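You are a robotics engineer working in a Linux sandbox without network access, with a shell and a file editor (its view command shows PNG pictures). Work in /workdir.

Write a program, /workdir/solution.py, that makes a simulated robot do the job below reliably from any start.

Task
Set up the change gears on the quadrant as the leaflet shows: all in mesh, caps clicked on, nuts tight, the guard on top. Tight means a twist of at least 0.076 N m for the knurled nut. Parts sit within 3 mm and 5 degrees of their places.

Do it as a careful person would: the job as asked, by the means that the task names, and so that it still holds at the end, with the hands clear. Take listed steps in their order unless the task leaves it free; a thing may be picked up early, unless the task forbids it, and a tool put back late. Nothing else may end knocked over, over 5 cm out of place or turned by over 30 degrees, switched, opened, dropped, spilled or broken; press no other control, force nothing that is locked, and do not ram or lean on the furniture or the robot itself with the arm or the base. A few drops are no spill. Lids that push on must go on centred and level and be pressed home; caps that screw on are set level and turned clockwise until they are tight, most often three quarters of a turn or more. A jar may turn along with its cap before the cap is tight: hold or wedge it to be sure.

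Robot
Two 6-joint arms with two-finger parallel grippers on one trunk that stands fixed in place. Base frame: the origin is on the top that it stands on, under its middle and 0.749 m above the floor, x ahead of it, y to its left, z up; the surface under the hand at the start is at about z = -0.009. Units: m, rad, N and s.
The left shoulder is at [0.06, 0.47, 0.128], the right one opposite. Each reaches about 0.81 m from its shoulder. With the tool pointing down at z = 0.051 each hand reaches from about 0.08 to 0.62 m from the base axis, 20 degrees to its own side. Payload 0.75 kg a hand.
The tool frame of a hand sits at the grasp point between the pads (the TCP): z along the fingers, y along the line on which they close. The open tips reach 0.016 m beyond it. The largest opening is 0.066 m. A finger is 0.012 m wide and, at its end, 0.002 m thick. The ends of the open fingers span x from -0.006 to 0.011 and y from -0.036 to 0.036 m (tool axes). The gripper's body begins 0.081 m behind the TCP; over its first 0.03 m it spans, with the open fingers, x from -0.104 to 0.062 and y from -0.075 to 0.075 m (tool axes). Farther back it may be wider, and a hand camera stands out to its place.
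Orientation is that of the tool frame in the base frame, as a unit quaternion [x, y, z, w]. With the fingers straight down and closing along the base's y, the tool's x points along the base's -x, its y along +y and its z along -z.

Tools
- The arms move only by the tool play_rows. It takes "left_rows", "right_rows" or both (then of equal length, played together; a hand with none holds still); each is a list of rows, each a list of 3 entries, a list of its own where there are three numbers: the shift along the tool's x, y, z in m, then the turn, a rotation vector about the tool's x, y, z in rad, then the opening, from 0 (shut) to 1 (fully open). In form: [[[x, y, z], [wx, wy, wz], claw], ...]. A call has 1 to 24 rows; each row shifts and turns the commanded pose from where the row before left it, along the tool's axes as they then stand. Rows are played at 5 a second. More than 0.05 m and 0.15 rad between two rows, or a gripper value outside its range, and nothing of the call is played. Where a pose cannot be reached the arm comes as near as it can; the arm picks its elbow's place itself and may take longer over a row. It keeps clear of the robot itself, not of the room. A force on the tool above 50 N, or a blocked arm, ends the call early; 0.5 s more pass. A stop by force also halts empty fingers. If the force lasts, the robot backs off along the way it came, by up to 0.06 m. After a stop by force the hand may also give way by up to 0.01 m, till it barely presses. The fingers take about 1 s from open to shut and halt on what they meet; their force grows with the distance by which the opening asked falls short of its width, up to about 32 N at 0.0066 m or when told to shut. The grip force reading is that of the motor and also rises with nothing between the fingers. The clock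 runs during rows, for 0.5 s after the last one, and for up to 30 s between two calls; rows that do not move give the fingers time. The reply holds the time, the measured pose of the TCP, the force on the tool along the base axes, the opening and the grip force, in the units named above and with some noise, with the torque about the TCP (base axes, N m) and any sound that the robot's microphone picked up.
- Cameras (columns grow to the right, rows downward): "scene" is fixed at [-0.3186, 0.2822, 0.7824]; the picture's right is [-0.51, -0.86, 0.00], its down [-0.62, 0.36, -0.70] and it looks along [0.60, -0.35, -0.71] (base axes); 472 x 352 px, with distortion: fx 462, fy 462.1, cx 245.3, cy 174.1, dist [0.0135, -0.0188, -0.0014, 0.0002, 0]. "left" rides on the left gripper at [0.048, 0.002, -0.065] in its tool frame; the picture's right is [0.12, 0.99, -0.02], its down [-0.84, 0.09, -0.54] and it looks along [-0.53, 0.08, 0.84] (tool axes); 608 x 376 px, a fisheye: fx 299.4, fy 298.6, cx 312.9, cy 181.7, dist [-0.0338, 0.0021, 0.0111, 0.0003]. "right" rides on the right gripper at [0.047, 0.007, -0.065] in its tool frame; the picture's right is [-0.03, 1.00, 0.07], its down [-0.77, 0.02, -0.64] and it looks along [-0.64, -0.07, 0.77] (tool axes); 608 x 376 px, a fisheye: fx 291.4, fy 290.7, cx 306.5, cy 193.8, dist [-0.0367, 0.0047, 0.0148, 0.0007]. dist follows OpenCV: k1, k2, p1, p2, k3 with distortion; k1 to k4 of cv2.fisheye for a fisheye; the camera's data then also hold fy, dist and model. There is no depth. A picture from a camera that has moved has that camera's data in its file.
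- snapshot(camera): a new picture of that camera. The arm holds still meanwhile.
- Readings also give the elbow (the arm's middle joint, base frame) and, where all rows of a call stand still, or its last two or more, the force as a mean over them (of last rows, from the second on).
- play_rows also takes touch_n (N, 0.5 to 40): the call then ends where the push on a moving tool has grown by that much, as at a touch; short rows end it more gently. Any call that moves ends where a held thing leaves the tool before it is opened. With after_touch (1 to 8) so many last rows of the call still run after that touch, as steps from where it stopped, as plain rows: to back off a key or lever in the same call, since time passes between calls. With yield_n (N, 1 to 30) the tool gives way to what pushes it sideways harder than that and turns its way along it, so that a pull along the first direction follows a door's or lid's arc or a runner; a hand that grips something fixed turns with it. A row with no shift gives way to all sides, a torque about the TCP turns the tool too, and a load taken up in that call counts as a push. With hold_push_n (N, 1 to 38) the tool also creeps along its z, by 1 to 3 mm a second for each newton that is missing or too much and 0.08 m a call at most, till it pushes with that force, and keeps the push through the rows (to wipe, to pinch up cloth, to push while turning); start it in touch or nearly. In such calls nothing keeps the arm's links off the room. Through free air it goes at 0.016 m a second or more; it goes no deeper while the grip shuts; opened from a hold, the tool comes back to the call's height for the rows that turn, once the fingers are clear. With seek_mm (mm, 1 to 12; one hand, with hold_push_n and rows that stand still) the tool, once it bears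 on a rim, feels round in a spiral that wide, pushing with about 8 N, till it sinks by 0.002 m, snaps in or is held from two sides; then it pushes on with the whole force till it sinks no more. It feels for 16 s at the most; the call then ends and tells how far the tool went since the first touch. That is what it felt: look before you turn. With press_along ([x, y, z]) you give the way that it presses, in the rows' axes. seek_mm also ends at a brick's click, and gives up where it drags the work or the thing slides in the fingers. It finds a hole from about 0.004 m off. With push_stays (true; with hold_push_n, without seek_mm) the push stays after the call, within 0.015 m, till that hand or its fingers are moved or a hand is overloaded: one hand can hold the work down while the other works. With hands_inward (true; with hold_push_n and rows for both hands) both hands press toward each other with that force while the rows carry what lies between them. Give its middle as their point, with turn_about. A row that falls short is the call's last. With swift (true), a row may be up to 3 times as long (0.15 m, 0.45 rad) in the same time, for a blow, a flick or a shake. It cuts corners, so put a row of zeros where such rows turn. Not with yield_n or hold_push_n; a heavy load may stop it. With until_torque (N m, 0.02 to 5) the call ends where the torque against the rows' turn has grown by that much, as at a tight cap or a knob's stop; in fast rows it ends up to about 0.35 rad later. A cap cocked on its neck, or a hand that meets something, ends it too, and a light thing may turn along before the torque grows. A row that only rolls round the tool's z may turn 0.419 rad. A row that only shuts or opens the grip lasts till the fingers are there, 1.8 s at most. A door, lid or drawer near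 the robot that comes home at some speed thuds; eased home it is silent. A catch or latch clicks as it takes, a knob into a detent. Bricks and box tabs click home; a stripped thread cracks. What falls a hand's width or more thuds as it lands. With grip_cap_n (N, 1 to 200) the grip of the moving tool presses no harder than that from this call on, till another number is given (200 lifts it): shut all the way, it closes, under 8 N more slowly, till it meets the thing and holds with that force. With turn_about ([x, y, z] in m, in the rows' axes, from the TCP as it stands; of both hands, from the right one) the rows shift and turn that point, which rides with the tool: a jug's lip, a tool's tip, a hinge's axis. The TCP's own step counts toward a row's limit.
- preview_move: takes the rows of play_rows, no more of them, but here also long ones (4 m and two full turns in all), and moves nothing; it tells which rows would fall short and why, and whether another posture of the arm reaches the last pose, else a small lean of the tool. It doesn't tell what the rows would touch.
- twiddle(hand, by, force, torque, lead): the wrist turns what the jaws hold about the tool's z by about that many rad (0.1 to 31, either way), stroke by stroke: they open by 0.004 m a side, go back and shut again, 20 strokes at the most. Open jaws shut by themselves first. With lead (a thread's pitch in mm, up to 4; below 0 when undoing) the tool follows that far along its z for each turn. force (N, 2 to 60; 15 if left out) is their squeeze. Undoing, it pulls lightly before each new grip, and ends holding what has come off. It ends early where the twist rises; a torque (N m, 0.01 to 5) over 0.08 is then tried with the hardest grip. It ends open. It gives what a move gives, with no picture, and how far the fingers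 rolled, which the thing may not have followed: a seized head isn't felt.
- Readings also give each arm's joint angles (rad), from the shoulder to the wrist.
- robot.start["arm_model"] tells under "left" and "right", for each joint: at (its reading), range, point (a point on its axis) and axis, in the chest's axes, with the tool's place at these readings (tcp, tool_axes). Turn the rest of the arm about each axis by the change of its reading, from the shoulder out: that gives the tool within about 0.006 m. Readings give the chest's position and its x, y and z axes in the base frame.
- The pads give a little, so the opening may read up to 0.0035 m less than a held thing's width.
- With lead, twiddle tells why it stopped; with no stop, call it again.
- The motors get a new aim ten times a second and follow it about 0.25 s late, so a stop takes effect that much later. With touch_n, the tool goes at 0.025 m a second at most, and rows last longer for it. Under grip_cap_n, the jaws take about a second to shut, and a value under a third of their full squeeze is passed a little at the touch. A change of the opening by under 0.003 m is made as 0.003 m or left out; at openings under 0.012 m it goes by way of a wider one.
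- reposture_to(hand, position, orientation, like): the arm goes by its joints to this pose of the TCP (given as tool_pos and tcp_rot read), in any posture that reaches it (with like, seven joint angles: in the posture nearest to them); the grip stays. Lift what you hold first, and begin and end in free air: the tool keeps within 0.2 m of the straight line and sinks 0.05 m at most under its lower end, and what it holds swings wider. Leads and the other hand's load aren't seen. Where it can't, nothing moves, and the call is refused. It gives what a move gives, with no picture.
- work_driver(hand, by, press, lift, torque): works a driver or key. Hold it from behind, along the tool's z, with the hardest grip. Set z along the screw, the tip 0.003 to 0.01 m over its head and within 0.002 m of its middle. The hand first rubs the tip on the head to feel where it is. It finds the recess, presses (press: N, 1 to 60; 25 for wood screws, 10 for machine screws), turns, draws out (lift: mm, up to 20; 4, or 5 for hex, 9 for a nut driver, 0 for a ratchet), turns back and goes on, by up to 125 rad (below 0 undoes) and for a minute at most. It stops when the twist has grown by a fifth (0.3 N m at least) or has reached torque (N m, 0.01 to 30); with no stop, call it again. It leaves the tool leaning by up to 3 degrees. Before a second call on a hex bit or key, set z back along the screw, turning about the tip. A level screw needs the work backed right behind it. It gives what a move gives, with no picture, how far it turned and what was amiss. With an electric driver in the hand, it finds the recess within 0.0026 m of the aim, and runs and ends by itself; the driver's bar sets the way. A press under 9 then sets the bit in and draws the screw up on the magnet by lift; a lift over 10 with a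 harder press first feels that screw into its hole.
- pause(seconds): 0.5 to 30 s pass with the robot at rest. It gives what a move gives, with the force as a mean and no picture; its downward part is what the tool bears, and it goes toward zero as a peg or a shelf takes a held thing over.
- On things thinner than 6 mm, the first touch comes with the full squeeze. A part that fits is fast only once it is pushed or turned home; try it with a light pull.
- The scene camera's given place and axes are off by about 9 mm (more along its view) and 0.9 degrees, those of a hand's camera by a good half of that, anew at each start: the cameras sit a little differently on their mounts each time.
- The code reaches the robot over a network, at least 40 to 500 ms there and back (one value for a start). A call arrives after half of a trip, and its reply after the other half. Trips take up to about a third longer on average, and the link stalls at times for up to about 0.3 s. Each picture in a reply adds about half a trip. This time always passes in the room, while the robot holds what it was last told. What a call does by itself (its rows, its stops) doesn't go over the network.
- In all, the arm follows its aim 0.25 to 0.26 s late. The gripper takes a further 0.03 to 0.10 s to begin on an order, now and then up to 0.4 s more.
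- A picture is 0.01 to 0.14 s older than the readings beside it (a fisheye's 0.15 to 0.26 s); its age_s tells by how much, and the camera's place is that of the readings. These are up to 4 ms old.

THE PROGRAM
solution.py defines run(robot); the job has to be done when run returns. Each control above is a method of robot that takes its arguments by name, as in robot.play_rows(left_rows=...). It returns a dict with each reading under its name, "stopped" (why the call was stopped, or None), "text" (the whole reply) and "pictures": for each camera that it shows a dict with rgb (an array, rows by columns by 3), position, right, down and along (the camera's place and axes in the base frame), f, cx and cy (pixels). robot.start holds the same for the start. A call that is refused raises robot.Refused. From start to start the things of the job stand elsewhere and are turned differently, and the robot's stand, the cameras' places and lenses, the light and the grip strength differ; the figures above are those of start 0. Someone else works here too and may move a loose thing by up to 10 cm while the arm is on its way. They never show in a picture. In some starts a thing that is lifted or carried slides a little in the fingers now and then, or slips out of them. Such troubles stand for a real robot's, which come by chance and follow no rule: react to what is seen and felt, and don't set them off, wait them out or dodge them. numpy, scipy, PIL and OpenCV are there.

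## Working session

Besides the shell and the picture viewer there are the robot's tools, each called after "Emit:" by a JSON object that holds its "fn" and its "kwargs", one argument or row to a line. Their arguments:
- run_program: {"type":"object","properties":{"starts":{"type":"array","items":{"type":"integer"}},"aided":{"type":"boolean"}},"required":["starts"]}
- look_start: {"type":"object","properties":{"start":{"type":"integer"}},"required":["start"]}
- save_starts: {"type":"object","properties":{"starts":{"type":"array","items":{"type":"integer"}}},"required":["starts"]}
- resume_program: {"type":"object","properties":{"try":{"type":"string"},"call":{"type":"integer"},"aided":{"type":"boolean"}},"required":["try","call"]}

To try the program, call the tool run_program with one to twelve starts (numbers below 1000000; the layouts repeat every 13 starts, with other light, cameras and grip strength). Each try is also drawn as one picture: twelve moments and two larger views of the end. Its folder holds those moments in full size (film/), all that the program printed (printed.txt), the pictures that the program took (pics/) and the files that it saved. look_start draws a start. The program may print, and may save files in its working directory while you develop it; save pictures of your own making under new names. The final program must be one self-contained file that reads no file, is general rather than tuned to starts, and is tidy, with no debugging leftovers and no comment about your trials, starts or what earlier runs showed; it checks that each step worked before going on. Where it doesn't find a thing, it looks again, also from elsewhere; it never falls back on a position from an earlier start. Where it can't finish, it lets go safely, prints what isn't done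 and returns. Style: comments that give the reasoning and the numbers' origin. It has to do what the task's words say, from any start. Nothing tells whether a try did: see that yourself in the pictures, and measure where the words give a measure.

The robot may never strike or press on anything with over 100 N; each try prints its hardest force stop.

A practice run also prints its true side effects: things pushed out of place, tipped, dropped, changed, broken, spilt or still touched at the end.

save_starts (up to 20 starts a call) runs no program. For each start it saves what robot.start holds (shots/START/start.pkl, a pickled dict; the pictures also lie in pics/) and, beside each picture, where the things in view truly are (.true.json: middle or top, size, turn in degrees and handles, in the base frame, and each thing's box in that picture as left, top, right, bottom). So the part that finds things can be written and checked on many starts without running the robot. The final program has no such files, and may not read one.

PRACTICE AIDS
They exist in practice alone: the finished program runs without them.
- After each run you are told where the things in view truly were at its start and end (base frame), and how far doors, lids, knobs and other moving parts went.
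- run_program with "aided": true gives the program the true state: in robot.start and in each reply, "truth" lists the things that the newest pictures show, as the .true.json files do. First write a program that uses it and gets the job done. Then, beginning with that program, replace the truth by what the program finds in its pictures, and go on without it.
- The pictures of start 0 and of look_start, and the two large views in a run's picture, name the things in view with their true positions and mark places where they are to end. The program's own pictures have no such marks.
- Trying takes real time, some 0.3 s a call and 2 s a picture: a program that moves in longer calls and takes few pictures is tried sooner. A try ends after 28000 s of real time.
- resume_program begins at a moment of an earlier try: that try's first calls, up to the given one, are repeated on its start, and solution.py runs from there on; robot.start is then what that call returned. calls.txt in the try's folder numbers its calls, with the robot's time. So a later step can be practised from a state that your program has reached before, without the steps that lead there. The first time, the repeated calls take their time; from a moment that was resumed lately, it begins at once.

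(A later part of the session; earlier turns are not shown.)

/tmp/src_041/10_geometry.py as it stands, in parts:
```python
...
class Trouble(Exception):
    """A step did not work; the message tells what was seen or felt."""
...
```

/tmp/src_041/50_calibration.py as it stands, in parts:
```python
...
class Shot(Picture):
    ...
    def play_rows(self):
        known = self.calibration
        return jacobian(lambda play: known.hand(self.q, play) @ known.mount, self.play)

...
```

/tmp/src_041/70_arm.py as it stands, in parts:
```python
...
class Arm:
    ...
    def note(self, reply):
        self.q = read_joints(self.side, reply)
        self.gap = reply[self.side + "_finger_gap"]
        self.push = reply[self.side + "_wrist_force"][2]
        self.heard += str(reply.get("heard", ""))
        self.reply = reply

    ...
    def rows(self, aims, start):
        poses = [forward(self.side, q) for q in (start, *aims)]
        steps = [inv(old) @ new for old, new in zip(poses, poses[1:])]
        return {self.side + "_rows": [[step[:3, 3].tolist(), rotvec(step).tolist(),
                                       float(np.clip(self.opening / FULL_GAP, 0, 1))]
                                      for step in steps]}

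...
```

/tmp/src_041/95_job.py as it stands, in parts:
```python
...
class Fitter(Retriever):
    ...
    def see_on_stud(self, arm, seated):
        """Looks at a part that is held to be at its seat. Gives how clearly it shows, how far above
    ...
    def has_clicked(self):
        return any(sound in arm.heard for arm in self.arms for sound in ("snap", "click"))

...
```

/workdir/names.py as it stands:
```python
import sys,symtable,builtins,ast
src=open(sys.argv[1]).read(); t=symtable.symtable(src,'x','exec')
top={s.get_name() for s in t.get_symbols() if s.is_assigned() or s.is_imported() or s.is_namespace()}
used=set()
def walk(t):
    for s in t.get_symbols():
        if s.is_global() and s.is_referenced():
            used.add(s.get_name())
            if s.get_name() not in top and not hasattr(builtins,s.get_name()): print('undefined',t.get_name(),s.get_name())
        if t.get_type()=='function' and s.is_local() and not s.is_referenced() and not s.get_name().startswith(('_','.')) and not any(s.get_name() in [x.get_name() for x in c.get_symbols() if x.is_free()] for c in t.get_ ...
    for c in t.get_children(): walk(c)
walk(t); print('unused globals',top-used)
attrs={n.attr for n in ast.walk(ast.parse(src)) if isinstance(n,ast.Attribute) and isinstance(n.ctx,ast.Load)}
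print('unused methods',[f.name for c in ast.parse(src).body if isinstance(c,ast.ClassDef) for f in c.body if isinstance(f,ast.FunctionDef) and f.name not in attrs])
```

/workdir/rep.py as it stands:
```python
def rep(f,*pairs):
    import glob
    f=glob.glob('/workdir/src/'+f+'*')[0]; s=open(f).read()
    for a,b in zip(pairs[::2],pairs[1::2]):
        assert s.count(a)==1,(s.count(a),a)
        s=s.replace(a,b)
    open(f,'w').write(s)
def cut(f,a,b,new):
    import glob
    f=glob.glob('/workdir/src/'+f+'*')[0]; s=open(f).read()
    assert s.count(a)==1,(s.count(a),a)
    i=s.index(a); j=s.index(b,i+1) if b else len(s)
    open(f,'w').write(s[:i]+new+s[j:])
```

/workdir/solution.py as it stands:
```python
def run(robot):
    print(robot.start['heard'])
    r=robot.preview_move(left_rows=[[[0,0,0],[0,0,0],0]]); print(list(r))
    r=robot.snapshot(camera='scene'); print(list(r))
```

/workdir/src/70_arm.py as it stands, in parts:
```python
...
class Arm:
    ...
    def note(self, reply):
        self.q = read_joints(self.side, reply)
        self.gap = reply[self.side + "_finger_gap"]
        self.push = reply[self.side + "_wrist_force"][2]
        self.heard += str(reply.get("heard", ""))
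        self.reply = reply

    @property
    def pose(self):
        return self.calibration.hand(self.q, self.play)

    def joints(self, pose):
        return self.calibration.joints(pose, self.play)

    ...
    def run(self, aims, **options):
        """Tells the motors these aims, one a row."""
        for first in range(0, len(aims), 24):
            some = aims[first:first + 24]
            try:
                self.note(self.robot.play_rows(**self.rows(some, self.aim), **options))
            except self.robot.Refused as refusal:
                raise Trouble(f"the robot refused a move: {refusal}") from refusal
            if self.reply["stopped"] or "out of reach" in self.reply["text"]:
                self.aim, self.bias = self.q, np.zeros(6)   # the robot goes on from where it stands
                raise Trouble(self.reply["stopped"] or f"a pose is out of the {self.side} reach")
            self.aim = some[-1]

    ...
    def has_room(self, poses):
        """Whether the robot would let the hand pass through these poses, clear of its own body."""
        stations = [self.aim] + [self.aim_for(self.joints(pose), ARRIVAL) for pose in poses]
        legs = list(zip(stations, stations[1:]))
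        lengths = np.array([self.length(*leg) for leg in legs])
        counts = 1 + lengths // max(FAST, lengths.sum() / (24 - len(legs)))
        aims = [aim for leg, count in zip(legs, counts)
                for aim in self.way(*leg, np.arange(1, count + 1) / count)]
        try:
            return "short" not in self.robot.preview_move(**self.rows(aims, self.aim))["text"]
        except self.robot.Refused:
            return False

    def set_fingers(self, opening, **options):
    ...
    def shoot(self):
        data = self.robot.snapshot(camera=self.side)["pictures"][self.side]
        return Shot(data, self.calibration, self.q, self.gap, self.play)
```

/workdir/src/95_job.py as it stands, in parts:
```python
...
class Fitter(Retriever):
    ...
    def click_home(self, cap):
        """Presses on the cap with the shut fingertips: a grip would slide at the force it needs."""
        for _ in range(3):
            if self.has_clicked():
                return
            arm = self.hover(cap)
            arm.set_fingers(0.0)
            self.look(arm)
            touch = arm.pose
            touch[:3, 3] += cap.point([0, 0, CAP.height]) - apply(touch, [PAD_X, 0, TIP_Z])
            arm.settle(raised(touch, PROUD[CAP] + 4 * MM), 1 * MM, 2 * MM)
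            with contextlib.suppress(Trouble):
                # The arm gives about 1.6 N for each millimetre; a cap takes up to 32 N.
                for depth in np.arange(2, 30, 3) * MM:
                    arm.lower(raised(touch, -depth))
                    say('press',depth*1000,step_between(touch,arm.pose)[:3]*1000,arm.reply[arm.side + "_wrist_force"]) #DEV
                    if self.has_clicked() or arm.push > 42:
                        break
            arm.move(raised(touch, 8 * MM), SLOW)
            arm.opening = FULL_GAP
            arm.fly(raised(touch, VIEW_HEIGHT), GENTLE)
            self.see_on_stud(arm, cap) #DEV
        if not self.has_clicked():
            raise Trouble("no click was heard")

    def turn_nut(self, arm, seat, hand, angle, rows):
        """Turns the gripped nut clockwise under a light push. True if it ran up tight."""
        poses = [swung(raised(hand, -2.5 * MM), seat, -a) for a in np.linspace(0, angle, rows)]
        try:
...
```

```bash
cd /workdir && cat > /tmp/e.py <<'E'
from rep import *
rep('70','''        self.heard += str(reply.get("heard", ""))
        self.reply = reply
''','''        self.reply = reply

    def call(self, control, **arguments):
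        """Uses a control and listens: a sound is told once, in the next reply of whatever kind."""
        reply = control(**arguments)
        self.heard += str(reply.get("heard", ""))
        return reply
''',
'''self.note(self.robot.play_rows(**self.rows(some, self.aim), **options))''',
'''self.note(self.call(self.robot.play_rows, **self.rows(some, self.aim), **options))''',
'''            return "short" not in self.robot.preview_move(**self.rows(aims, self.aim))["text"]
        except self.robot.Refused:
            return False
''','''            preview = self.call(self.robot.preview_move, **self.rows(aims, self.aim))
        except self.robot.Refused:
            return False
        return "short" not in preview["text"]
''',
'''self.robot.snapshot(camera=self.side)["pictures"]''','''self.call(self.robot.snapshot, camera=self.side)["pictures"]''')
E
PYTHONPATH=. python /tmp/e.py; grep -n "snapshot\|robot" src/*.py | grep -v "^src/70"; cat src/80_workshop.py
```

```text
src/10_geometry.py:112:# Link lengths from the joints' points in robot.start["arm_model"]. The upper arm is cranked: the
src/80_workshop.py:14:# The robot's own post and its foot, the arms' feet and the plates under these, as columns.
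src/80_workshop.py:79:    def __init__(self, robot):
src/80_workshop.py:80:        self.arms = [Arm(robot, side) for side in SIDE]
src/90_handling.py:15:    def __init__(self, robot):
src/90_handling.py:16:        super().__init__(robot)
src/90_handling.py:26:        """The first plan by which the hand gets to the part without meeting the robot's body, if
src/95_job.py:270:def run(robot):
src/95_job.py:271:    fitter = Fitter(robot)


# ------------------------------------------------------------------------------------------------
# What stands where, and how the hands get about among it
# ------------------------------------------------------------------------------------------------

# Where the right hand looks from (x and y in cm) and which way (degrees); the left mirrors it.
# Together they see nearly all of the bench within reach from two sides or more.
SURVEY = [(44, -40, 30), (44, -48, 60), (36, -60, 90), (36, -48, 90), (36, -36, 90), (36, -32, 120),
          (28, -12, 150), (8, -16, 180), (0, -20, 210), (12, -28, 90), (16, -12, 90), (40, -12, 60),
          (30, -4, 90), (38, -8, 30), (40, -18, 10), (27, -6, -10), (16, -16, 30), (4, -16, -30),
          (22, -33, -50), (36, -50, -120), (32, -56, -120), (36, -52, -60)]
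SURVEY_HEIGHTS = 0.15, 0.185
# The robot's own post and its foot, the arms' feet and the plates under these, as columns.
OWN_COLUMNS = ([(0, 0, 0.035, 1), (0, 0, 0.058, 0.09)]
               + [(0.06, y, 0.085, 0.2) for y in (-0.47, 0.47)]
               + [(x, sense * y, 0.014, 0.015) for x in np.linspace(-0.1, 0.148, 17)
                  for y in np.linspace(0.372, 0.572, 14) for sense in (1, -1)])


def upright_hand(x, y, z, yaw):
    return shift(x, y, z) @ turn(z=yaw) @ DOWN


def rest_pose(side):
    return upright_hand(0.35, -0.53 * SIDE[side], 0.18, -0.2 * SIDE[side])


def hub_pose(side):
    """A pose in the open, where the hand can roll right round."""
    return upright_hand(0.27, -0.24 * SIDE[side], 0.15, 0.0)


def hand_balls(arm, gap):
    """Balls that fill the hand and its camera's view of the fingertips, as rows of their middle in
    the tool frame and their radius. The fingers are given by points on their faces, which taper as
    in FINGER_OUTLINE."""
    finger = [(x, out, 16 - up, 0) for up in (0, 3, 6, 10, 14, 18, 23, 28, 34, 40, 47, 54, 62)
              for x in np.linspace(-1.2 - 0.36 * up, 10 + 0.2 * up, 5)
              for out in (0, 2 + 0.44 * up)]
    balls = [(x, sense * (gap / 2 / MM + out), z, radius)
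             for x, out, z, radius in finger for sense in (1, -1)]
    balls += [(x, y, -101, 20) for x in (-88, -55, -20, 12, 45) for y in (-58, -20, 20, 58)]
    eye = arm.calibration.mount[:3, 3]
    view = np.linspace([*eye, 0], [PAD_X, 0, TIP_Z, 6 * MM], 12)[3:8]
    return np.vstack([np.array(balls) * MM, [*eye, 24 * MM], view])


def gaps_between(pose, balls, columns):
    """The sideways and the upward gap from each nearby column (x, y, radius, top) to each ball."""
    middles = apply(pose, balls[:, :3])
    columns = columns[norm(columns[:, :2] - pose[:2, 3], axis=1) - columns[:, 2] < 0.2]
    return (norm(middles[:, None, :2] - columns[:, :2], axis=2) - columns[:, 2] - balls[:, 3:],
            middles[:, 2:] - columns[:, 3] - balls[:, 3:])


def columns_of(thing):
    """Upright columns that enclose a thing, as rows of x, y, radius and top."""
    rings = [(*ring.middle, ring.levels[1], ring.outer) for ring in thing.shape.solids
             if isinstance(ring, Ring)]
    if thing.shape is QUADRANT:
        rings += [np.array([x, y, PLATE_TOP + 5 * (abs(x) > 30 and abs(y) > 110), 14]) * MM
                  for x in np.linspace(-38, 38, 5) for y in np.linspace(-114, 114, 17)]
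    elif thing.shape is GUARD:
        rings += [np.array([x, y, 4, 13]) * MM
                  for x in (-24, 0, 24) for y in np.linspace(-109, 109, 15)]
    elif tilt_of(thing.pose) > 10 * DEG:
        rings = [(*point, 3 * MM) for point in thing.shape.rough.edges[:, :3]]
    elif thing.shape.teeth:
        rings = [(0, 0, thing.shape.height, thing.shape.radius)]
    rings = np.array(rings)
    tops = thing.point(rings[:, :3])
    return np.c_[tops[:, :2], rings[:, 3] * thing.size, tops[:, 2]]


class Workshop:
    """The two arms and what is known of the bench."""

    def __init__(self, robot):
        self.arms = [Arm(robot, side) for side in SIDE]
        self.busy = None                    # the arm that is away from its rest
        self.loose, self.fitted = [], []
        self.grain = self.quadrant = self.fixtures = None
        self.wood = None                    # the map's cells that are bare once the parts are gone
        self.tours = 0

    @property
    def size(self):
        return self.quadrant.size

    def tour(self, shoot):
        """Takes pictures all over the bench, from well above all that stands on it. The next tour
        takes each from the other height."""
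        for arm in self.arms:
            arm.set_fingers(FULL_GAP)
            arm.fly(rest_pose(arm.side))
        shots, self.tours = [], self.tours + 1
        for arm in self.arms:
            sense = SIDE[arm.side]
            for count, (x, y, yaw) in enumerate(SURVEY, self.tours):
                z = SURVEY_HEIGHTS[count % 2]
                pose = upright_hand(x / 100, sense * y / 100, z, sense * yaw * DEG)
                if arm.has_room([pose]):
                    arm.fly(pose)
                    shots.append(shoot(arm))
            arm.fly(rest_pose(arm.side))
        return shots

    def survey(self):
        """Calibrates the arms, maps the bench and finds what stands on it."""
        for _ in range(3):
            try:
                shots = self.tour(Arm.shoot)
                self.shots = shots #DEV
                self.grain = map_bench(shots, FULL_GAP)
                self.quadrant = find_quadrant(shots)
                leaflet = [(x + 0.02, y, 0.02, z + 0.01) for x, y, z in find_leaflet(shots)]
            except Trouble as trouble:
                print(f"survey: {trouble}")
                continue
            self.fixtures = np.vstack([OWN_COLUMNS, columns_of(self.quadrant), leaflet])
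            self.wood = np.uint8(self.grain.weight > 0)
            self.loose = find_parts(shots, STOCK, self.size, self.odds)
            for column in itertools.chain(*map(columns_of, self.loose)):
                middle = to_cells(column[:2]) - self.grain.low
                cv2.circle(self.wood, middle[::-1], to_cells(column[2] + 6 * MM), 1, -1)
            return
        raise Trouble("three surveys failed")

    def wood_round(self, place, radius):
        """The share of a circle round a place that is wood."""
        ring = place + circle(2 * radius / MM, 0, spacing=4)[:, :2]
        return np.mean(sample(self.wood, (to_cells(ring) - self.grain.low)[None, :, ::-1]))

    def odds(self, part):
        """Parts stand clear of the fixtures and of each other, with bare wood round them."""
        place = part.pose[:2, 3]
        free = np.all(norm(self.fixtures[:, :2] - place, axis=1) > self.fixtures[:, 2])
        alone = not any(overlap(part, other) for other in self.loose)
        return free * alone * min(1, 0.4 + self.wood_round(place, part.shape.radius + 22 * MM))

    def look(self, arm):
        """A new picture from a hand, which also corrects where the hand is held to be."""
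        shot, held = arm.shoot(), [arm.load] if arm.load else []
        if arm.load:
            arm.load.pose = shot.hand.pose @ arm.grip
        shot.clear = shot.mask_without([shot.hand, self.quadrant, *held])
        shot.locate(self.grain, self.quadrant, [*self.fitted, *held])
        shot.clear = shot.mask_without([shot.hand])
        arm.play = shot.play
        if arm.load:
            arm.load.pose = shot.hand.pose @ arm.grip
        return shot

    def columns(self, but=None):
        return np.vstack([self.fixtures] + [columns_of(part) for part in self.loose + self.fitted
                                            if part is not but])

    def route(self, arm, start, end):
        """The stations of a way up, across and down that clears everything by 15 mm."""
        balls = hand_balls(arm, max(arm.gap, arm.opening))
        if arm.load:
            load = columns_of(Thing(arm.load.shape, np.eye(4), self.size))
            balls = np.vstack([balls, np.c_[apply(arm.grip, load[:, :3]), load[:, 2]]])
        level = [shift(z=max(start[2, 3], end[2, 3]) - pose[2, 3]) @ pose for pose in (start, end)]
        # Someone may have moved a part into the way; the tallest is 28 mm.
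        columns = np.vstack([self.columns(arm.load), [*start[:2, 3], 2.0, 22 * MM]])
        rise = 0.0
        for q in arm.way(*map(arm.joints, level), np.linspace(0, 1, 50)):
            aside, up = gaps_between(arm.calibration.hand(q, arm.play), balls, columns)
            # Tall things are passed by closely if need be; low ones are given a wide berth.
            rise = max(rise, 15 * MM - up[aside < np.where(up < -0.1, 0, 12 * MM)].min(initial=1))
        first, second = (shift(z=rise) @ pose for pose in level)
        return ([first] * int(first[2, 3] > start[2, 3] + 3 * MM) + [second]
                + [end] * int(second[2, 3] > end[2, 3] + 0.1 * MM))

    def travel(self, arm, pose):
        """Brings a hand to a pose in free air, once the other is out of the way."""
        if self.busy is not arm:
            self.park()
        self.busy = arm
        stations = self.route(arm, arm.pose, pose)
        if max(station[2, 3] for station in stations) > 0.22 or not arm.has_room(stations):
            hub = arm.joints(hub_pose(arm.side))[:5]
            before, after = (arm.calibration.hand(np.r_[hub, q[5]], arm.play)
                             for q in (arm.q, arm.joints(pose)))
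            stations = [shift(z=min(0, 0.22 - station[2, 3])) @ station for station in
                        self.route(arm, arm.pose, before) + [after] + self.route(arm, after, pose)]
        for station in stations:
            arm.fly(station)

    def park(self):
        if self.busy:
            self.travel(self.busy, rest_pose(self.busy.side))
        self.busy = None
```

```bash
cd /workdir && cat src/85_plans.py src/90_handling.py
```

```text
# ------------------------------------------------------------------------------------------------
# Choosing a hand and a grip
# ------------------------------------------------------------------------------------------------

FINGER_ROOM = 4 * MM                        # between a part and each open finger
LEANS = np.array([0, 12, -12, 24, -24]) * DEG
HEADROOM = 0.12                             # the hand must be able to rise to this height
RELAY_COST = 4                              # costs count in units of a hand that leans 12 degrees

# hand is the hand's pose in the part's frame, and seat the pose in which the part is to be left.
Plan = collections.namedtuple("Plan", "cost arm hand seat")


def hold_of(kind, hand):
    """The width by which a hand at this pose takes a part, and at what height of the part."""
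    if abs(hand[2, 1]) > 0.7:
        return kind.height, kind.height / 2                 # by its ends
    if kind is SLEEVE and hand[2, 2] > 0.3:
        return 2 * kind.radius, FLANGE_HEIGHT / 2 * MM      # from its underside, by the flange
    return kind.width, kind.waist


def width_in(part, hand):
    return hold_of(part.shape, hand)[0] * part.size


def opening_for(part, hand=DOWN):
    return min(FULL_GAP, width_in(part, hand) + 2 * FINGER_ROOM)


def hands_round(part, lean):
    """Poses of a hand that holds a part, all round it. On a wheel each pad faces a gap, so that
    it bears on two teeth; a nut is held on the wrist's axis, about which it will be turned."""
    kind = part.shape
    count = kind.teeth or 36
    # A leaning fingertip's corner dips by half the tip's width.
    hand = (shift(z=kind.waist * part.size + 4 * MM * abs(lean)) @ DOWN @ turn(y=lean)
            @ shift(x=0 if kind is NUT else -PAD_X, z=kind.bite - TIP_Z))
    return [turn(z=(k + 0.5) * 2 * np.pi / count - np.pi / 2) @ hand for k in range(count)]


def stance_cost(arm, pose, balls, columns):
    """How awkward a pose is for a hand, by its room and by how stretched or rolled the arm is."""
    if not (arm.reaches(pose) and arm.reaches(raised(pose, max(0, HEADROOM - pose[2, 3])))):
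        return np.inf
    q = arm.joints(pose)
    room = np.maximum(*gaps_between(pose, balls, columns)).min(initial=1) / MM
    return (0.2 * max(0, 8 - room) + 2 * max(0, 2.5 - room) + 8 * max(0, 1.1 - q[2])
            + 0.2 * q[5] ** 2)


def plans_for(arms, columns, part, seat, ways, leans=LEANS):
    """All ways to take a part to a seat in one go, the best first. The part may end there turned
    by any multiple of a whole turn divided by ways; with 0, by any angle."""
    plans = []
    for arm, lean in itertools.product(arms, leans):
        hands, balls = hands_round(part, lean), hand_balls(arm, opening_for(part))
        take, put = (np.array([stance_cost(arm, pose @ hand, balls, columns) for hand in hands])
                     for pose in (part.pose, seat))
        count = len(hands)
        for i, hand in enumerate(hands):
            j = min(range(i, i + count, count // (ways or count)), key=lambda j: put[j % count])
            cost = take[i] + put[j % count] + (lean / LEANS[1]) ** 2
            if part.shape is SLEEVE:
                # The key had better not meet a pad, and it is best seen on the camera's side.
                cost += 6 if abs(hand[0, 1]) > 0.6 else (hand[0, 0] < 0) + abs(hand[0, 1])
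            if part.shape is GUARD:
                # Pads that close along the sheet keep its ends level, and the camera sees both.
                cost += abs(hand[0, 1])
            if cost < np.inf:
                plans.append(Plan(cost, arm, hand, seat @ turn(z=(j - i) * 2 * np.pi / count)))
    return sorted(plans, key=lambda plan: plan.cost)


def leaning_hand(point, heading, lean):
    """The pose of a hand whose pads close level, with their tips 3 mm beyond a point."""
    return upright_hand(*point, heading) @ turn(y=lean) @ shift(x=-PAD_X, z=3 * MM - TIP_Z)


def righting_plans(arm, columns, part, places):
    """Ways to take a fallen part to the roomiest of some places and to turn it toward upright. The
    hand can lean 40 degrees either way, so a part that is upside down only gets onto its side. One
    that lies hemmed in may have to be taken by its ends, which only gets it into the open."""
    def cost_of(pose, balls):
        return 2 * stance_cost(arm, pose, balls, columns) + ((np.pi - tilt_of(pose)) / 0.35) ** 2

    def clears_bench(pose):
        return np.all(apply(pose, usual[:, :3])[:, 2] > 1.45 * usual[:, 3])

    usual, leans, plans = hand_balls(arm, opening_for(part)), np.arange(-50, 51, 5) * DEG, []
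    spot = min(itertools.product(np.c_[places, np.full(len(places), 7 * MM)], ROUND[::30]),
               key=lambda spot: sum(cost_of(leaning_hand(*spot, lean * DEG), usual)
                                    for lean in (-40, 40)))
    puts = [(cost_of(pose, usual), pose) for pose in (leaning_hand(*spot, lean) for lean in leans)]
    for heading, lean in itertools.product(bearing(part.pose[:, 2]) + ROUND[::30], leans[::2]):
        hand = inv(part.pose) @ leaning_hand(middle_of(part), heading, lean)
        waist = part.point([0, 0, hold_of(part.shape, hand)[1]])
        waist[2] = max(waist[2], heights_of(part).min() + 7 * MM)
        pose = leaning_hand(waist, heading, lean)
        if 0.1 < abs(hand[2, 1]) < 0.9 or not clears_bench(pose):
            continue
        hand = inv(part.pose) @ pose
        opened, shut = (hand_balls(arm, gap(part, hand)) for gap in (opening_for, width_in))
        # Where the part lies against something, a finger may have to wedge it off.
        take, aside = min((cost_of(pose @ shift(y=y * MM), opened) + abs(y), y * MM)
                          for y in range(-6, 7, 3))
        take += 12 * max(0, -np.maximum(*gaps_between(pose, shut, columns)).min(initial=1) / MM - 1)
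        for put, there in puts:
            left = Thing(part.shape, there @ inv(hand), part.size)
            seat = raised(left.pose, -heights_of(left).min())
            # The camera sees better where it is on the upper side.
            cost = take + put + tilt_of(seat) / (3 * DEG) + 2 * (lean < -0.2)
            if cost < np.inf and clears_bench(seat @ hand):
                plans.append(Plan(cost, arm, hand @ shift(y=aside), seat))
    return plans


# ------------------------------------------------------------------------------------------------
# Finding a part again, taking it, keeping track of it in the hand, and letting it go
# ------------------------------------------------------------------------------------------------

VIEW_HEIGHT = 40 * MM   # over the pose of a grip: the part then shows whole beyond the fingertips
TOUCH = 3.5             # N; as the hand comes down freely, the force reads within 1.5 N
CLEAR_TURN = 0.18       # a key that faces the camera stands out by 0.25 or more, a glint by 0.1


class Handler(Workshop):
    """Handles loose parts."""

    def __init__(self, robot):
        super().__init__(robot)
        self.last_seen = {}     # for each kind, where to look for one that is missing
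        self.first_grip = None  # how the load sat in the hand when it was taken
        self.put_back = None    # a pose of the hand in which it can set its load down
        self.jams = 0           # how often the part of the step in hand wouldn't go down

    def others(self):
        return [self.quadrant, *self.loose, *self.fitted]

    def first_with_room(self, plans, part):
        """The first plan by which the hand gets to the part without meeting the robot's body, if
        possible with a margin toward the nearest piece of that."""
        for margin, some in zip((8 * MM, 0), itertools.tee(plans)):
            refused = set()
            for plan in itertools.takewhile(lambda _: len(refused) < 30, some):
                arm, pose = plan.arm, part.pose @ plan.hand
                if (arm, pose.tobytes()) in refused:
                    continue
                if arm is not self.busy:
                    self.park()
                inward = min(-pose[:2, 3], shoulder(arm.side)[:2] - pose[:2, 3], key=norm)
                nearer = shift(*inward * margin / norm(inward)) @ pose
                if arm.has_room([hub_pose(arm.side), raised(nearer, 2 * VIEW_HEIGHT), nearer]):
                    return plan
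                refused.add((arm, pose.tobytes()))
        raise Trouble(f"no hand can get at the {part.shape.name}")

    def hover(self, part, side=None):
        """Brings a hand over a part, with its camera to that side (a bearing) if one is given."""
        columns, plans = self.columns(part), []
        for arm, lean in itertools.product(self.arms, LEANS):
            balls = hand_balls(arm, FULL_GAP)
            for hand in hands_round(part, lean):
                pose = raised(part.pose @ hand, VIEW_HEIGHT)
                cost = stance_cost(arm, pose, balls, columns) + (lean / LEANS[1]) ** 2
                cost += 0 if side is None else 4 * wrap(yaw_of(pose) - side) ** 2
                cost += 0.7 * (arm is not self.busy)
                plans.append(Plan(cost, arm, inv(part.pose) @ pose, None))
        plans = sorted((plan for plan in plans if plan.cost < np.inf), key=lambda plan: plan.cost)
        plan = self.first_with_room(plans, part)
        plan.arm.opening = FULL_GAP
        self.travel(plan.arm, part.pose @ plan.hand)
        return plan.arm

    def forget(self, part):
        self.last_seen[part.shape] = part.pose[:2, 3]
        if part in self.loose:
            self.loose.remove(part)

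    def examine(self, arm, part):
        """Looks closely at a loose part and corrects its pose."""
        shot, kind = self.look(arm), part.shape
        # A fallen part's height is unsure too.
        across = np.eye(3)[:2] if stands(part) else shot.pose[:3, :2].T
        seek(part, [shot], shifts(2 * MM, across), trial_turns(kind), self.others())
        spread = freedom(up=0 if stands(part) else 5 * MM, yaw=yaw_freedom(kind))
        clarity = fit(part, [shot], spread, others=self.others())
        record(shot,'ex',part); say('examine',part.shape.name,clarity) #DEV
        if clarity < (SEEN if tilt_of(part.pose) < 30 * DEG else SEEN / 2):
            self.forget(part)
            raise Trouble(f"the {kind.name} is not where it was")
        return shot

    def refit(self, part, shot):
        """Corrects the teeth and the place of a part, which has some play on its stud."""
        seek(part, [shot], shifts(0), trial_turns(part.shape), self.others())
        fit(part, [shot], freedom(0.3 * MM, yaw=yaw_freedom(part.shape)), (2, 1.5), self.others())

    def find_key(self, part, doubt=np.inf):
        """Looks at a part from more and more sides till it is clear how it is turned. One side
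        will do only where it bears out what was thought, and nothing has gone wrong yet."""
        first, shots = yaw_of(part.pose), []
        # On the black wheel, the number beside the keyway has to be seen as well.
        sides = first + (np.array([0, 120, 240, 60, 180, 300]) - 60 * (part.shape is BLACK)) * DEG
        for side in sides:
            shots.append(self.look(self.hover(part, side)))
            part.pose = part.pose @ turn(z=first - yaw_of(part.pose))
            self.refit(part, shots[-1])
            margin = find_turn(part, shots, self.others(), np.inf if self.jams else doubt)
            record(shots[-1],'key',part); say('key',margin,wrap(yaw_of(part.pose)-first)/DEG) #DEV
            expected = abs(wrap(yaw_of(part.pose) - first)) < 30 * DEG and not self.jams
            if margin > CLEAR_TURN and (expected or len(shots) > 1 + max(1, self.jams)):
                break

    def parts_of(self, kind):
        return [part for part in self.loose if part.shape is kind]

    def open_places(self, part, step):
        """A grid of the places where a part can be set down."""
        columns = self.columns(part)
        grid = np.mgrid[0.1:0.42:step, -0.35:0.35:step].reshape(2, -1).T
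        # Tall things need the room of the whole hand, low ones that of the fingers.
        needed = columns[:, 2] + np.where(columns[:, 3] > 0.1, 0.09, part.shape.radius + 0.022)
        return grid[(norm(grid[:, None] - columns[:, :2], axis=2) > needed).all(1)]

    def free_spots(self, part):
        """Places to grip a part anew: where both arms reach best, and before each of them."""
        grid = self.open_places(part, 0.01)
        costs = [np.max([norm(grid - shoulder(side)[:2], axis=1) for side in SIDE], 0)]
        costs += [norm(grid - [0.25, y], axis=1) for y in (0.1, -0.1, 0.25, -0.25)]
        return [shift(*grid[cost.argmin()]) for cost in costs]

    def plans(self, part, seat, ways):
        """Plans to take a part to its seat, or else to a place where it can be gripped anew."""
        columns, leans = self.columns(part), LEANS[:1 if part.shape is NUT else None]
        direct = plans_for(self.arms, columns, part, seat, ways, leans)
        yield from (plan for plan in direct if plan.cost <= RELAY_COST + 1)
        rest = [plan for plan in direct if plan.cost > RELAY_COST + 1]
        for spot in [] if part.shape is GUARD else self.free_spots(part):
            there = Thing(part.shape, spot, part.size)
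            onward = plans_for(self.arms, columns, there, seat, 0, leans)
            if onward and norm(spot[:2, 3] - part.pose[:2, 3]) > 0.02:
                rest += [plan._replace(cost=plan.cost + RELAY_COST + onward[0].cost)
                         for plan in plans_for(self.arms, columns, part, spot, 0)]
        yield from sorted(rest, key=lambda plan: plan.cost)

    def approach(self, part, seat, ways):
        """Brings a hand over a part, and plans again if it turns out to lie otherwise."""
        for tries in range(3):
            plan = self.first_with_room(self.plans(part, seat, ways), part)
            say('PLAN',part.shape.name,plan.arm.side,plan.cost,'lean',180-tilt_of(plan.hand)/DEG,part.pose[:2,3],plan.seat[:3,3]) #DEV
            plan.arm.opening, planned = FULL_GAP, yaw_of(part.pose)
            self.travel(plan.arm, raised(part.pose @ plan.hand, VIEW_HEIGHT))
            shot, seen = self.examine(plan.arm, part), copy.copy(part)
            margin = find_turn(seen, [shot], self.others())
            say('turn',margin,wrap(yaw_of(seen.pose)-planned)/DEG) #DEV
            agrees = margin > CLEAR_TURN and abs(wrap(yaw_of(seen.pose) - planned)) < 30 * DEG
            if not tries and margin < np.inf and (self.jams or not agrees):
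                self.find_key(part)
                continue
            if agrees:
                part.pose = seen.pose
            if abs(wrap(yaw_of(part.pose) - planned)) < 10 * DEG:
                return plan
        raise Trouble(f"it stays unclear how the {part.shape.name} is turned")

    def take(self, part, plan):
        """Grips a part and lifts it."""
        def over(height):
            return shift(*height * upward) @ part.pose @ plan.hand

        arm, kind, pose = plan.arm, part.shape, part.pose @ plan.hand
        upward = UP[0] - pose[:3, 1] * pose[2, 1]       # along the pads
        clear = heights_of(part).max() - apply(pose, [PAD_X, 0, TIP_Z])[2] + 5 * MM
        arm.opening = opening_for(part, plan.hand)
        arm.fly(over(clear + 8 * MM), GENTLE)
        self.examine(arm, part)
        arm.settle(over(clear), 2 * MM, 3 * MM)
        for height in (4 * MM, 0.0):
            arm.lower(over(height), touch_n=12)
            arm.learn(over(height))
        self.examine(arm, part)
        grip = inv(arm.pose) @ part.pose
        arm.set_fingers(0.0)
        say('shut',kind.width*part.size*1000,arm.gap*1000) #DEV
        if not holds(arm, part, plan.hand):
            self.forget(part)
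            raise Trouble(f"the fingers shut to {arm.gap / MM:.0f} mm, which is no {kind.name}")
        # The pads have centred the part between them.
        arm.load, arm.grip = part, shift(y=-grip[1, 3]) @ grip
        self.first_grip, self.put_back = arm.grip, arm.pose
        self.loose.remove(part)
        arm.fly(shift(*self.way_out(part) * stands(part), VIEW_HEIGHT) @ arm.pose, GENTLE)

    def way_out(self, part):
        """The sideways shift with which a part is lifted so that it rubs on no neighbour."""
        columns = self.columns()
        away = part.pose[:2, 3] - columns[:, :2]
        near = norm(away, axis=1) < columns[:, 2] + part.shape.radius + 8 * MM
        return away[near].sum(0) * 12 * MM / (norm(away[near], axis=1).sum() + 1e-9)

    def check_grip(self, arm, pushed=False):
        """Looks how the part sits in the hand. It may have slid down between the pads; and if it
        has pushed on something, it may have slid any way, or pivoted."""
        part, kind = arm.load, arm.load.shape
        if not still_holds(arm):
            raise Trouble(f"the {kind.name} has slipped")
        shot = self.look(arm)
        pads = arm.pose @ shift(PAD_X, 0, TIP_Z - kind.bite)
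        before, distance = part.pose, norm(middle_of(part) - shot.eye)
        # The guard's round knob may also have rolled between them.
        turns = trial_turns(kind) if kind is GUARD else [0.0]
        seek(part, [shot], shifts(5 * MM, UP) - 3 * MM * UP, turns, self.fitted)
        spread = freedom(1 * MM, 3 * MM, 0.02, yaw_freedom(kind))
        fits = [(fit(part, [shot], spread, others=self.fitted), part.pose)]
        for pivot in np.arange(-20, 21, 4) * DEG:
            part.pose = pads @ turn(y=pivot) @ inv(pads) @ before
            seek(part, [shot], shifts(7 * MM, pads[:3, [0, 2]].T), trial_turns(kind), self.fitted)
            clarity = fit(part, [shot], 2 * spread, (2, 1.5), self.fitted)
            # That has to explain the picture clearly better, above all where it is a shift along
            # the line of sight, which hardly shows.
            farther = norm(middle_of(part) - shot.eye) - distance
            share = (0.85 if pushed else 0.72) - 0.04 * abs(farther) / MM
            fits.append((share * clarity, part.pose))
        clarity, part.pose = max(fits, key=lambda pair: pair[0])
        record(shot,'held',part); say('held',fits[0][0],clarity,step_between(arm.grip,inv(arm.pose)@part.pose)*1000) #DEV
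        if clarity < 0.18:
            raise Trouble(f"it is unclear how the {kind.name} sits in the hand")
        arm.grip = inv(arm.pose) @ part.pose
        if tilt_of(inv(self.first_grip) @ arm.grip) > 15 * DEG:
            raise Trouble(f"the {kind.name} has swivelled in the fingers")

    def let_go(self, arm):
        """Takes the push off the part, frees it and lifts the hand off it."""
        arm.move(arm.pose, SLOW)
        arm.set_fingers(opening_for(arm.load, inv(arm.grip)))
        arm.load = None
        arm.fly(raised(arm.pose, VIEW_HEIGHT), GENTLE)

    def put_down(self, arm, hand):
        """Sets the part on the bench by feel, with the hand at about this pose."""
        part = arm.load
        self.travel(arm, raised(hand, 20 * MM))
        with contextlib.suppress(Trouble):
            self.check_grip(arm)
        arm.settle(raised(hand, 11 * MM), tries=1)
        unloaded = arm.push
        for height in np.arange(8, -13, -2) * MM:
            arm.lower(raised(hand, height))
            if arm.push - unloaded > TOUCH:
                break
        rested = arm.pose @ arm.grip
        say('rested',height*1000,rested[2,3]*1000,tilt_of(rested)/DEG) #DEV
        self.let_go(arm)
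        part.pose = levelled(rested) if tilt_of(rested) < 30 * DEG else rested
        self.loose.append(part)

    def fetch(self, kind, seat, ways):
        """Takes a part in a grip that suits its seat. Gives the plan for that."""
        part = min(self.parts_of(kind), key=lambda part: norm(part.pose[:2, 3] - seat[:2, 3]))
        for _ in range(4):
            plan = self.approach(part, seat, ways)
            self.take(part, plan)
            self.check_grip(plan.arm)
            if np.allclose(plan.seat[:3, 3], seat[:3, 3]):
                return plan
            self.put_down(plan.arm, plan.seat @ plan.hand)
        raise Trouble(f"no grip suits the {kind.name}")

    def recover(self):
        """After a step that failed: lifts the hand clear, and puts back what it still holds."""
        arm = self.busy
        for _ in range(3 if arm else 0):
            with contextlib.suppress(Trouble):
                if arm.load and not still_holds(arm):
                    arm.load.pose = arm.pose @ arm.grip
                    self.forget(arm.load)
                    arm.load = None
                if not arm.load and arm.opening == 0:
                    arm.set_fingers(min(FULL_GAP, arm.gap + 2 * FINGER_ROOM))
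                arm.fly(raised(arm.pose, max(0.0, 0.09 - arm.pose[2, 3])), GENTLE)
                if arm.load:
                    self.put_down(arm, self.put_back)
                return


def holds(arm, part, hand):
    """Whether the fingers' gap is that part's width; the pads give by about a millimetre."""
    return abs(arm.gap + 1.1 * MM - width_in(part, hand)) < 3 * MM


def still_holds(arm):
    return holds(arm, arm.load, inv(arm.grip))
```

```bash
cd /workdir && cat > /tmp/e.py <<'E'
from rep import *
rep('95','''        if not self.has_clicked():
            raise Trouble("no click was heard")
''','''        if not self.has_clicked():
            clarity, height, _ = self.see_on_stud(arm, cap)
            if clarity < SEEN or height > 0.6 * PROUD[CAP]:
                raise Trouble("it doesn't click home")
            print("A cap was pressed fully three times and is seen down, but no click was heard.")
''')
E
PYTHONPATH=. python /tmp/e.py; ./fin; awk 'length>100' solution.py; python names.py solution.py | grep -v 'unused local'; grep -n "out of\|short" runs/042_start57/calls.txt | head; cp -r src /tmp/src_045
```

```text
  2473  15482 122318 solution.py
unused globals {'run', '_'}
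unused methods []
```

Emit:
{"fn": "run_program", "kwargs": {
  "starts": [62,63,64,65,66]
}}

```text
start 62: the program ran to its end; ended at 2396 s after 1254 calls; force stops 0; side effects: none; picture: runs/045_start62/film.png
truly, at the start (base frame, m): black change wheel middle [0.087, -0.141, -0.001], turned 55.0 degrees; red change wheel middle [0.267, 0.133, -0.001], turned -18.0 degrees; gold change wheel middle [0.148, 0.09, -0.001], turned -77.0 degrees; green change wheel middle [0.245, 0.444, -0.001], turned -74.0 degrees; silver change wheel middle [0.202, 0.315, -0.001], turned 18.0 degrees; blue change wheel middle [0.363, 0.248, -0.001], turned 67.0 degrees; keyed sleeve middle [0.363, -0.224, 0.005], turned 33.0 degrees; keyed sleeve middle [0.297, -0.205, 0.005], turned -24.0 degrees; keyed sleeve middle [-0.027, -0.122, 0.005], turned 48.0 degrees; keyed sleeve middle [0.184, -0.123, 0.005], turned -97.0 degrees; spacing collar middle [0.17, -0.284, -0.001], turned 83.0 degrees; spacing collar middle [0.169, 0.009, -0.001], turned 69.0 degrees; gear guard middle [0.405, -0.008, 0.007], turned 97.0 degrees; knurled nut middle [0.459, -0.188, 0.004], turned 41.0 degrees; retaining cap middle [0.239, -0.269, -0.001], turned 163.0 degrees; knurled nut middle [0.292, -0.278, 0.004], turned -40.0 degrees
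truly, at the end (base frame, m): black change wheel middle [0.225, 0.041, 0.016], turned -42.0 degrees; red change wheel middle [0.243, 0.007, 0.016], turned -96.0 degrees; green change wheel middle [0.249, -0.068, 0.016], turned -124.0 degrees; silver change wheel middle [0.244, 0.006, 0.025], turned -96.0 degrees; blue change wheel middle [0.23, -0.031, 0.025], turned 86.0 degrees; keyed sleeve middle [0.229, -0.032, 0.019], turned 88.0 degrees; keyed sleeve middle [0.225, 0.041, 0.019], turned -43.0 degrees; spacing collar middle [0.249, -0.068, 0.025], turned -123.0 degrees; spacing collar middle [0.225, 0.041, 0.025], turned -42.0 degrees; gear guard middle [0.237, -0.017, 0.069], turned 94.0 degrees; knurled nut middle [0.249, -0.068, 0.041], turned -118.0 degrees; retaining cap middle [0.243, 0.006, 0.036], turned -171.0 degrees; knurled nut middle [0.225, 0.041, 0.041], turned -153.0 degrees; retaining cap middle [0.23, -0.032, 0.036], turned 31.0 degrees; calculator middle [0.525, 0.471, 0.003], turned -37.0 degrees; clipboard middle [0.569, -0.486, 0.003], turned -86.0 degrees
The gears are set up: the caps clicked on, the nuts tight and the guard on top.

start 63: the program ran to its end; ended at 1930 s after 1187 calls; force stops 0; side effects: none; picture: runs/045_start63/film.png
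truly, at the start (base frame, m): black change wheel middle [0.27, 0.376, 0.002], turned 105.0 degrees; red change wheel middle [0.036, -0.307, 0.002], turned -113.0 degrees; gold change wheel middle [0.169, 0.141, 0.002], turned 63.0 degrees; green change wheel middle [0.412, 0.176, 0.002], turned -125.0 degrees; silver change wheel middle [0.12, -0.018, 0.002], turned -79.0 degrees; blue change wheel middle [0.27, 0.221, 0.002], turned 106.0 degrees; keyed sleeve middle [0.274, -0.295, 0.008], turned -33.0 degrees; keyed sleeve middle [0.182, -0.317, 0.008], turned 171.0 degrees; keyed sleeve middle [0.211, -0.465, 0.008], turned -172.0 degrees; keyed sleeve middle [0.443, -0.189, 0.008], turned 133.0 degrees; spacing collar middle [0.038, 0.217, 0.002], turned -71.0 degrees; spacing collar middle [0.14, -0.101, 0.002], turned 58.0 degrees; gear guard middle [0.375, 0.02, 0.01], turned 130.0 degrees; knurled nut middle [0.21, -0.357, 0.007], turned 44.0 degrees; retaining cap middle [0.134, 0.061, 0.002], turned -168.0 degrees; knurled nut middle [0.068, -0.102, 0.007], turned 76.0 degrees
truly, at the end (base frame, m): black change wheel middle [0.234, 0.002, 0.019], turned -87.0 degrees; red change wheel middle [0.246, -0.036, 0.019], turned -104.0 degrees; green change wheel middle [0.237, -0.11, 0.019], turned -130.0 degrees; silver change wheel middle [0.246, -0.035, 0.028], turned -106.0 degrees; blue change wheel middle [0.225, -0.071, 0.028], turned -124.0 degrees; spacing collar middle [0.236, -0.11, 0.028], turned -127.0 degrees; spacing collar middle [0.234, 0.002, 0.028], turned -89.0 degrees; gear guard middle [0.235, -0.058, 0.072], turned 83.0 degrees; knurled nut middle [0.237, -0.11, 0.044], turned 89.0 degrees; retaining cap middle [0.225, -0.071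, 0.039], turned -175.0 degrees; knurled nut middle [0.234, 0.002, 0.044], turned 119.0 degrees; retaining cap middle [0.246, -0.036, 0.039], turned 80.0 degrees; clipboard middle [0.473, -0.591, 0.007], turned -98.0 degrees; calculator middle [0.639, 0.411, 0.007], turned -77.0 degrees; leaflet middle [0.611, -0.21, 0.138], turned -98.0 degrees
The gears are set up: the caps clicked on, the nuts tight and the guard on top.

start 64: the program ran to its end; ended at 2094 s after 1304 calls; force stops 0; side effects: none; picture: runs/045_start64/film.png
truly, at the start (base frame, m): black change wheel middle [0.169, 0.203, 0.005], turned -106.0 degrees; red change wheel middle [0.201, -0.572, 0.005], turned 121.0 degrees; gold change wheel middle [0.382, 0.124, 0.005], turned -123.0 degrees; green change wheel middle [0.436, -0.326, 0.005], turned 24.0 degrees; silver change wheel middle [0.288, -0.401, 0.005], turned 82.0 degrees; blue change wheel middle [0.143, 0.09, 0.005], turned 160.0 degrees; keyed sleeve middle [0.347, -0.295, 0.012], turned -119.0 degrees; keyed sleeve middle [0.249, -0.275, 0.012], turned 69.0 degrees; keyed sleeve middle [0.187, -0.123, 0.012], turned -116.0 degrees; keyed sleeve middle [0.171, -0.391, 0.012], turned -58.0 degrees; spacing collar middle [0.404, 0.223, 0.005], turned -147.0 degrees; spacing collar middle [0.247, 0.046, 0.005], turned 111.0 degrees; gear guard middle [0.376, -0.14, 0.014], turned -105.0 degrees; knurled nut middle [0.372, -0.389, 0.01], turned -180.0 degrees; retaining cap middle [0.292, 0.12, 0.005], turned -168.0 degrees; knurled nut middle [-0.004, -0.265, 0.01], turned -139.0 degrees
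truly, at the end (base frame, m): black change wheel middle [0.247, -0.045, 0.023], turned -92.0 degrees; red change wheel middle [0.263, -0.083, 0.023], turned 79.0 degrees; green change wheel middle [0.261, -0.16, 0.023], turned 32.0 degrees; silver change wheel middle [0.263, -0.083, 0.033], turned 77.0 degrees; blue change wheel middle [0.244, -0.121, 0.033], turned -110.0 degrees; keyed sleeve middle [0.247, -0.045, 0.026], turned -90.0 degrees; spacing collar middle [0.261, -0.16, 0.033], turned 33.0 degrees; spacing collar middle [0.247, -0.046, 0.033], turned -92.0 degrees; gear guard middle [0.254, -0.108, 0.078], turned -92.0 degrees; knurled nut middle [0.26, -0.161, 0.049], turned 118.0 degrees; retaining cap middle [0.244, -0.121, 0.044], turned 141.0 degrees; knurled nut middle [0.248, -0.045, 0.049], turned 80.0 degrees; retaining cap middle [0.263, -0.083, 0.044], turned -24.0 degrees; clipboard middle [0.537, -0.59, 0.009], turned -105.0 degrees; calculator middle [0.602, 0.376, 0.009], turned -89.0 degrees
sleeve on stud 4: the sleeve is not where it was
The gears are set up: the caps clicked on, the nuts tight and the guard on top.

start 65: the program ran to its end; ended at 2049 s after 1296 calls; force stops 0; side effects: none; picture: runs/045_start65/film.png
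truly, at the start (base frame, m): black change wheel middle [0.164, 0.181, -0.004], turned -174.0 degrees; red change wheel middle [0.288, -0.539, -0.004], turned -106.0 degrees; gold change wheel middle [0.168, 0.043, -0.004], turned 132.0 degrees; green change wheel middle [0.258, 0.22, -0.004], turned 56.0 degrees; silver change wheel middle [0.19, 0.266, -0.004], turned 175.0 degrees; blue change wheel middle [0.433, 0.233, -0.004], turned -151.0 degrees; keyed sleeve middle [0.489, -0.334, 0.003], turned -168.0 degrees; keyed sleeve middle [0.508, -0.201, 0.003], turned -52.0 degrees; keyed sleeve middle [0.354, -0.233, 0.003], turned 129.0 degrees; keyed sleeve middle [0.3, -0.202, 0.003], turned 155.0 degrees; spacing collar middle [0.18, -0.077, -0.004], turned -68.0 degrees; spacing collar middle [0.443, 0.152, -0.004], turned -93.0 degrees; gear guard middle [0.437, -0.013, 0.005], turned -101.0 degrees; knurled nut middle [0.321, -0.279, 0.002], turned -13.0 degrees; retaining cap middle [0.156, 0.003, -0.003], turned -156.0 degrees; knurled nut middle [0.365, -0.384, 0.002], turned -61.0 degrees
truly, at the end (base frame, m): black change wheel middle [0.259, 0.0, 0.014], turned -117.0 degrees; red change wheel middle [0.28, -0.035, 0.014], turned -113.0 degrees; gold change wheel middle [0.268, -0.075, 0.014], turned -117.0 degrees; green change wheel middle [0.29, -0.112, 0.014], turned -121.0 degrees; silver change wheel middle [0.281, -0.035, 0.024], turned -111.0 degrees; blue change wheel middle [0.268, -0.075, 0.024], turned -121.0 degrees; keyed sleeve middle [0.268, -0.075, 0.017], turned -119.0 degrees; spacing collar middle [0.259, 0.0, 0.024], turned -118.0 degrees; spacing collar middle [0.29, -0.112, 0.024], turned -125.0 degrees; gear guard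 middle [0.275, -0.061, 0.069], turned -83.0 degrees; knurled nut middle [0.259, 0.0, 0.04], turned -81.0 degrees; retaining cap middle [0.28, -0.035, 0.035], turned -180.0 degrees; knurled nut middle [0.29, -0.112, 0.04], turned -120.0 degrees; retaining cap middle [0.268, -0.076, 0.035], turned 147.0 degrees; calculator middle [0.544, 0.405, 0.0], turned -71.0 degrees; clipboard middle [0.642, -0.471, -0.001], turned -118.0 degrees
sleeve on stud 1: the sleeve is not where it was
The gears are set up: the caps clicked on, the nuts tight and the guard on top.

start 66: the program ran to its end; ended at 1967 s after 1227 calls; force stops 0; side effects: none; picture: runs/045_start66/film.png
truly, at the start (base frame, m): black change wheel middle [0.336, 0.115, 0.001], turned -55.0 degrees; red change wheel middle [0.049, 0.2, 0.001], turned -119.0 degrees; gold change wheel middle [0.217, 0.301, 0.001], turned -174.0 degrees; green change wheel middle [0.229, 0.095, 0.001], turned 118.0 degrees; silver change wheel middle [0.086, -0.033, 0.001], turned 177.0 degrees; blue change wheel middle [0.119, 0.24, 0.001], turned -176.0 degrees; keyed sleeve middle [0.328, -0.244, 0.007], turned 170.0 degrees; keyed sleeve middle [0.384, -0.327, 0.007], turned 73.0 degrees; keyed sleeve middle [0.253, -0.226, 0.007], turned -88.0 degrees; keyed sleeve middle [0.301, -0.323, 0.007], turned 91.0 degrees; spacing collar middle [0.266, -0.274, 0.001], turned 166.0 degrees; spacing collar middle [0.414, -0.264, 0.001], turned -137.0 degrees; gear guard middle [0.394, -0.034, 0.009], turned -72.0 degrees; knurled nut middle [0.354, -0.483, 0.006], turned -179.0 degrees; retaining cap middle [0.13, 0.013, 0.001], turned -23.0 degrees; knurled nut middle [0.082, -0.158, 0.006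], turned 107.0 degrees
truly, at the end (base frame, m): black change wheel middle [0.222, -0.016, 0.018], turned -97.0 degrees; red change wheel middle [0.247, -0.047, 0.018], turned -117.0 degrees; green change wheel middle [0.265, -0.12, 0.018], turned -133.0 degrees; silver change wheel middle [0.247, -0.047, 0.028], turned -113.0 degrees; blue change wheel middle [0.24, -0.088, 0.028], turned -129.0 degrees; keyed sleeve middle [0.247, -0.047, 0.021], turned -116.0 degrees; keyed sleeve middle [0.265, -0.12, 0.021], turned -132.0 degrees; keyed sleeve middle [0.222, -0.016, 0.021], turned -98.0 degrees; keyed sleeve middle [0.24, -0.088, 0.021], turned -131.0 degrees; spacing collar middle [0.222, -0.016, 0.028], turned -97.0 degrees; spacing collar middle [0.265, -0.12, 0.028], turned -130.0 degrees; gear guard middle [0.245, -0.072, 0.071], turned -76.0 degrees; knurled nut middle [0.265, -0.12, 0.043], turned -154.0 degrees; retaining cap middle [0.247, -0.047, 0.038], turned -48.0 degrees; knurled nut middle [0.223, -0.016, 0.043], turned 54.0 degrees; retaining cap middle [0.24, -0.087, 0.04], turned -69.0 degrees
sleeve on stud 2: the sleeve is not where it was
The gears are set up: the caps clicked on, the nuts tight and the guard on top.
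```

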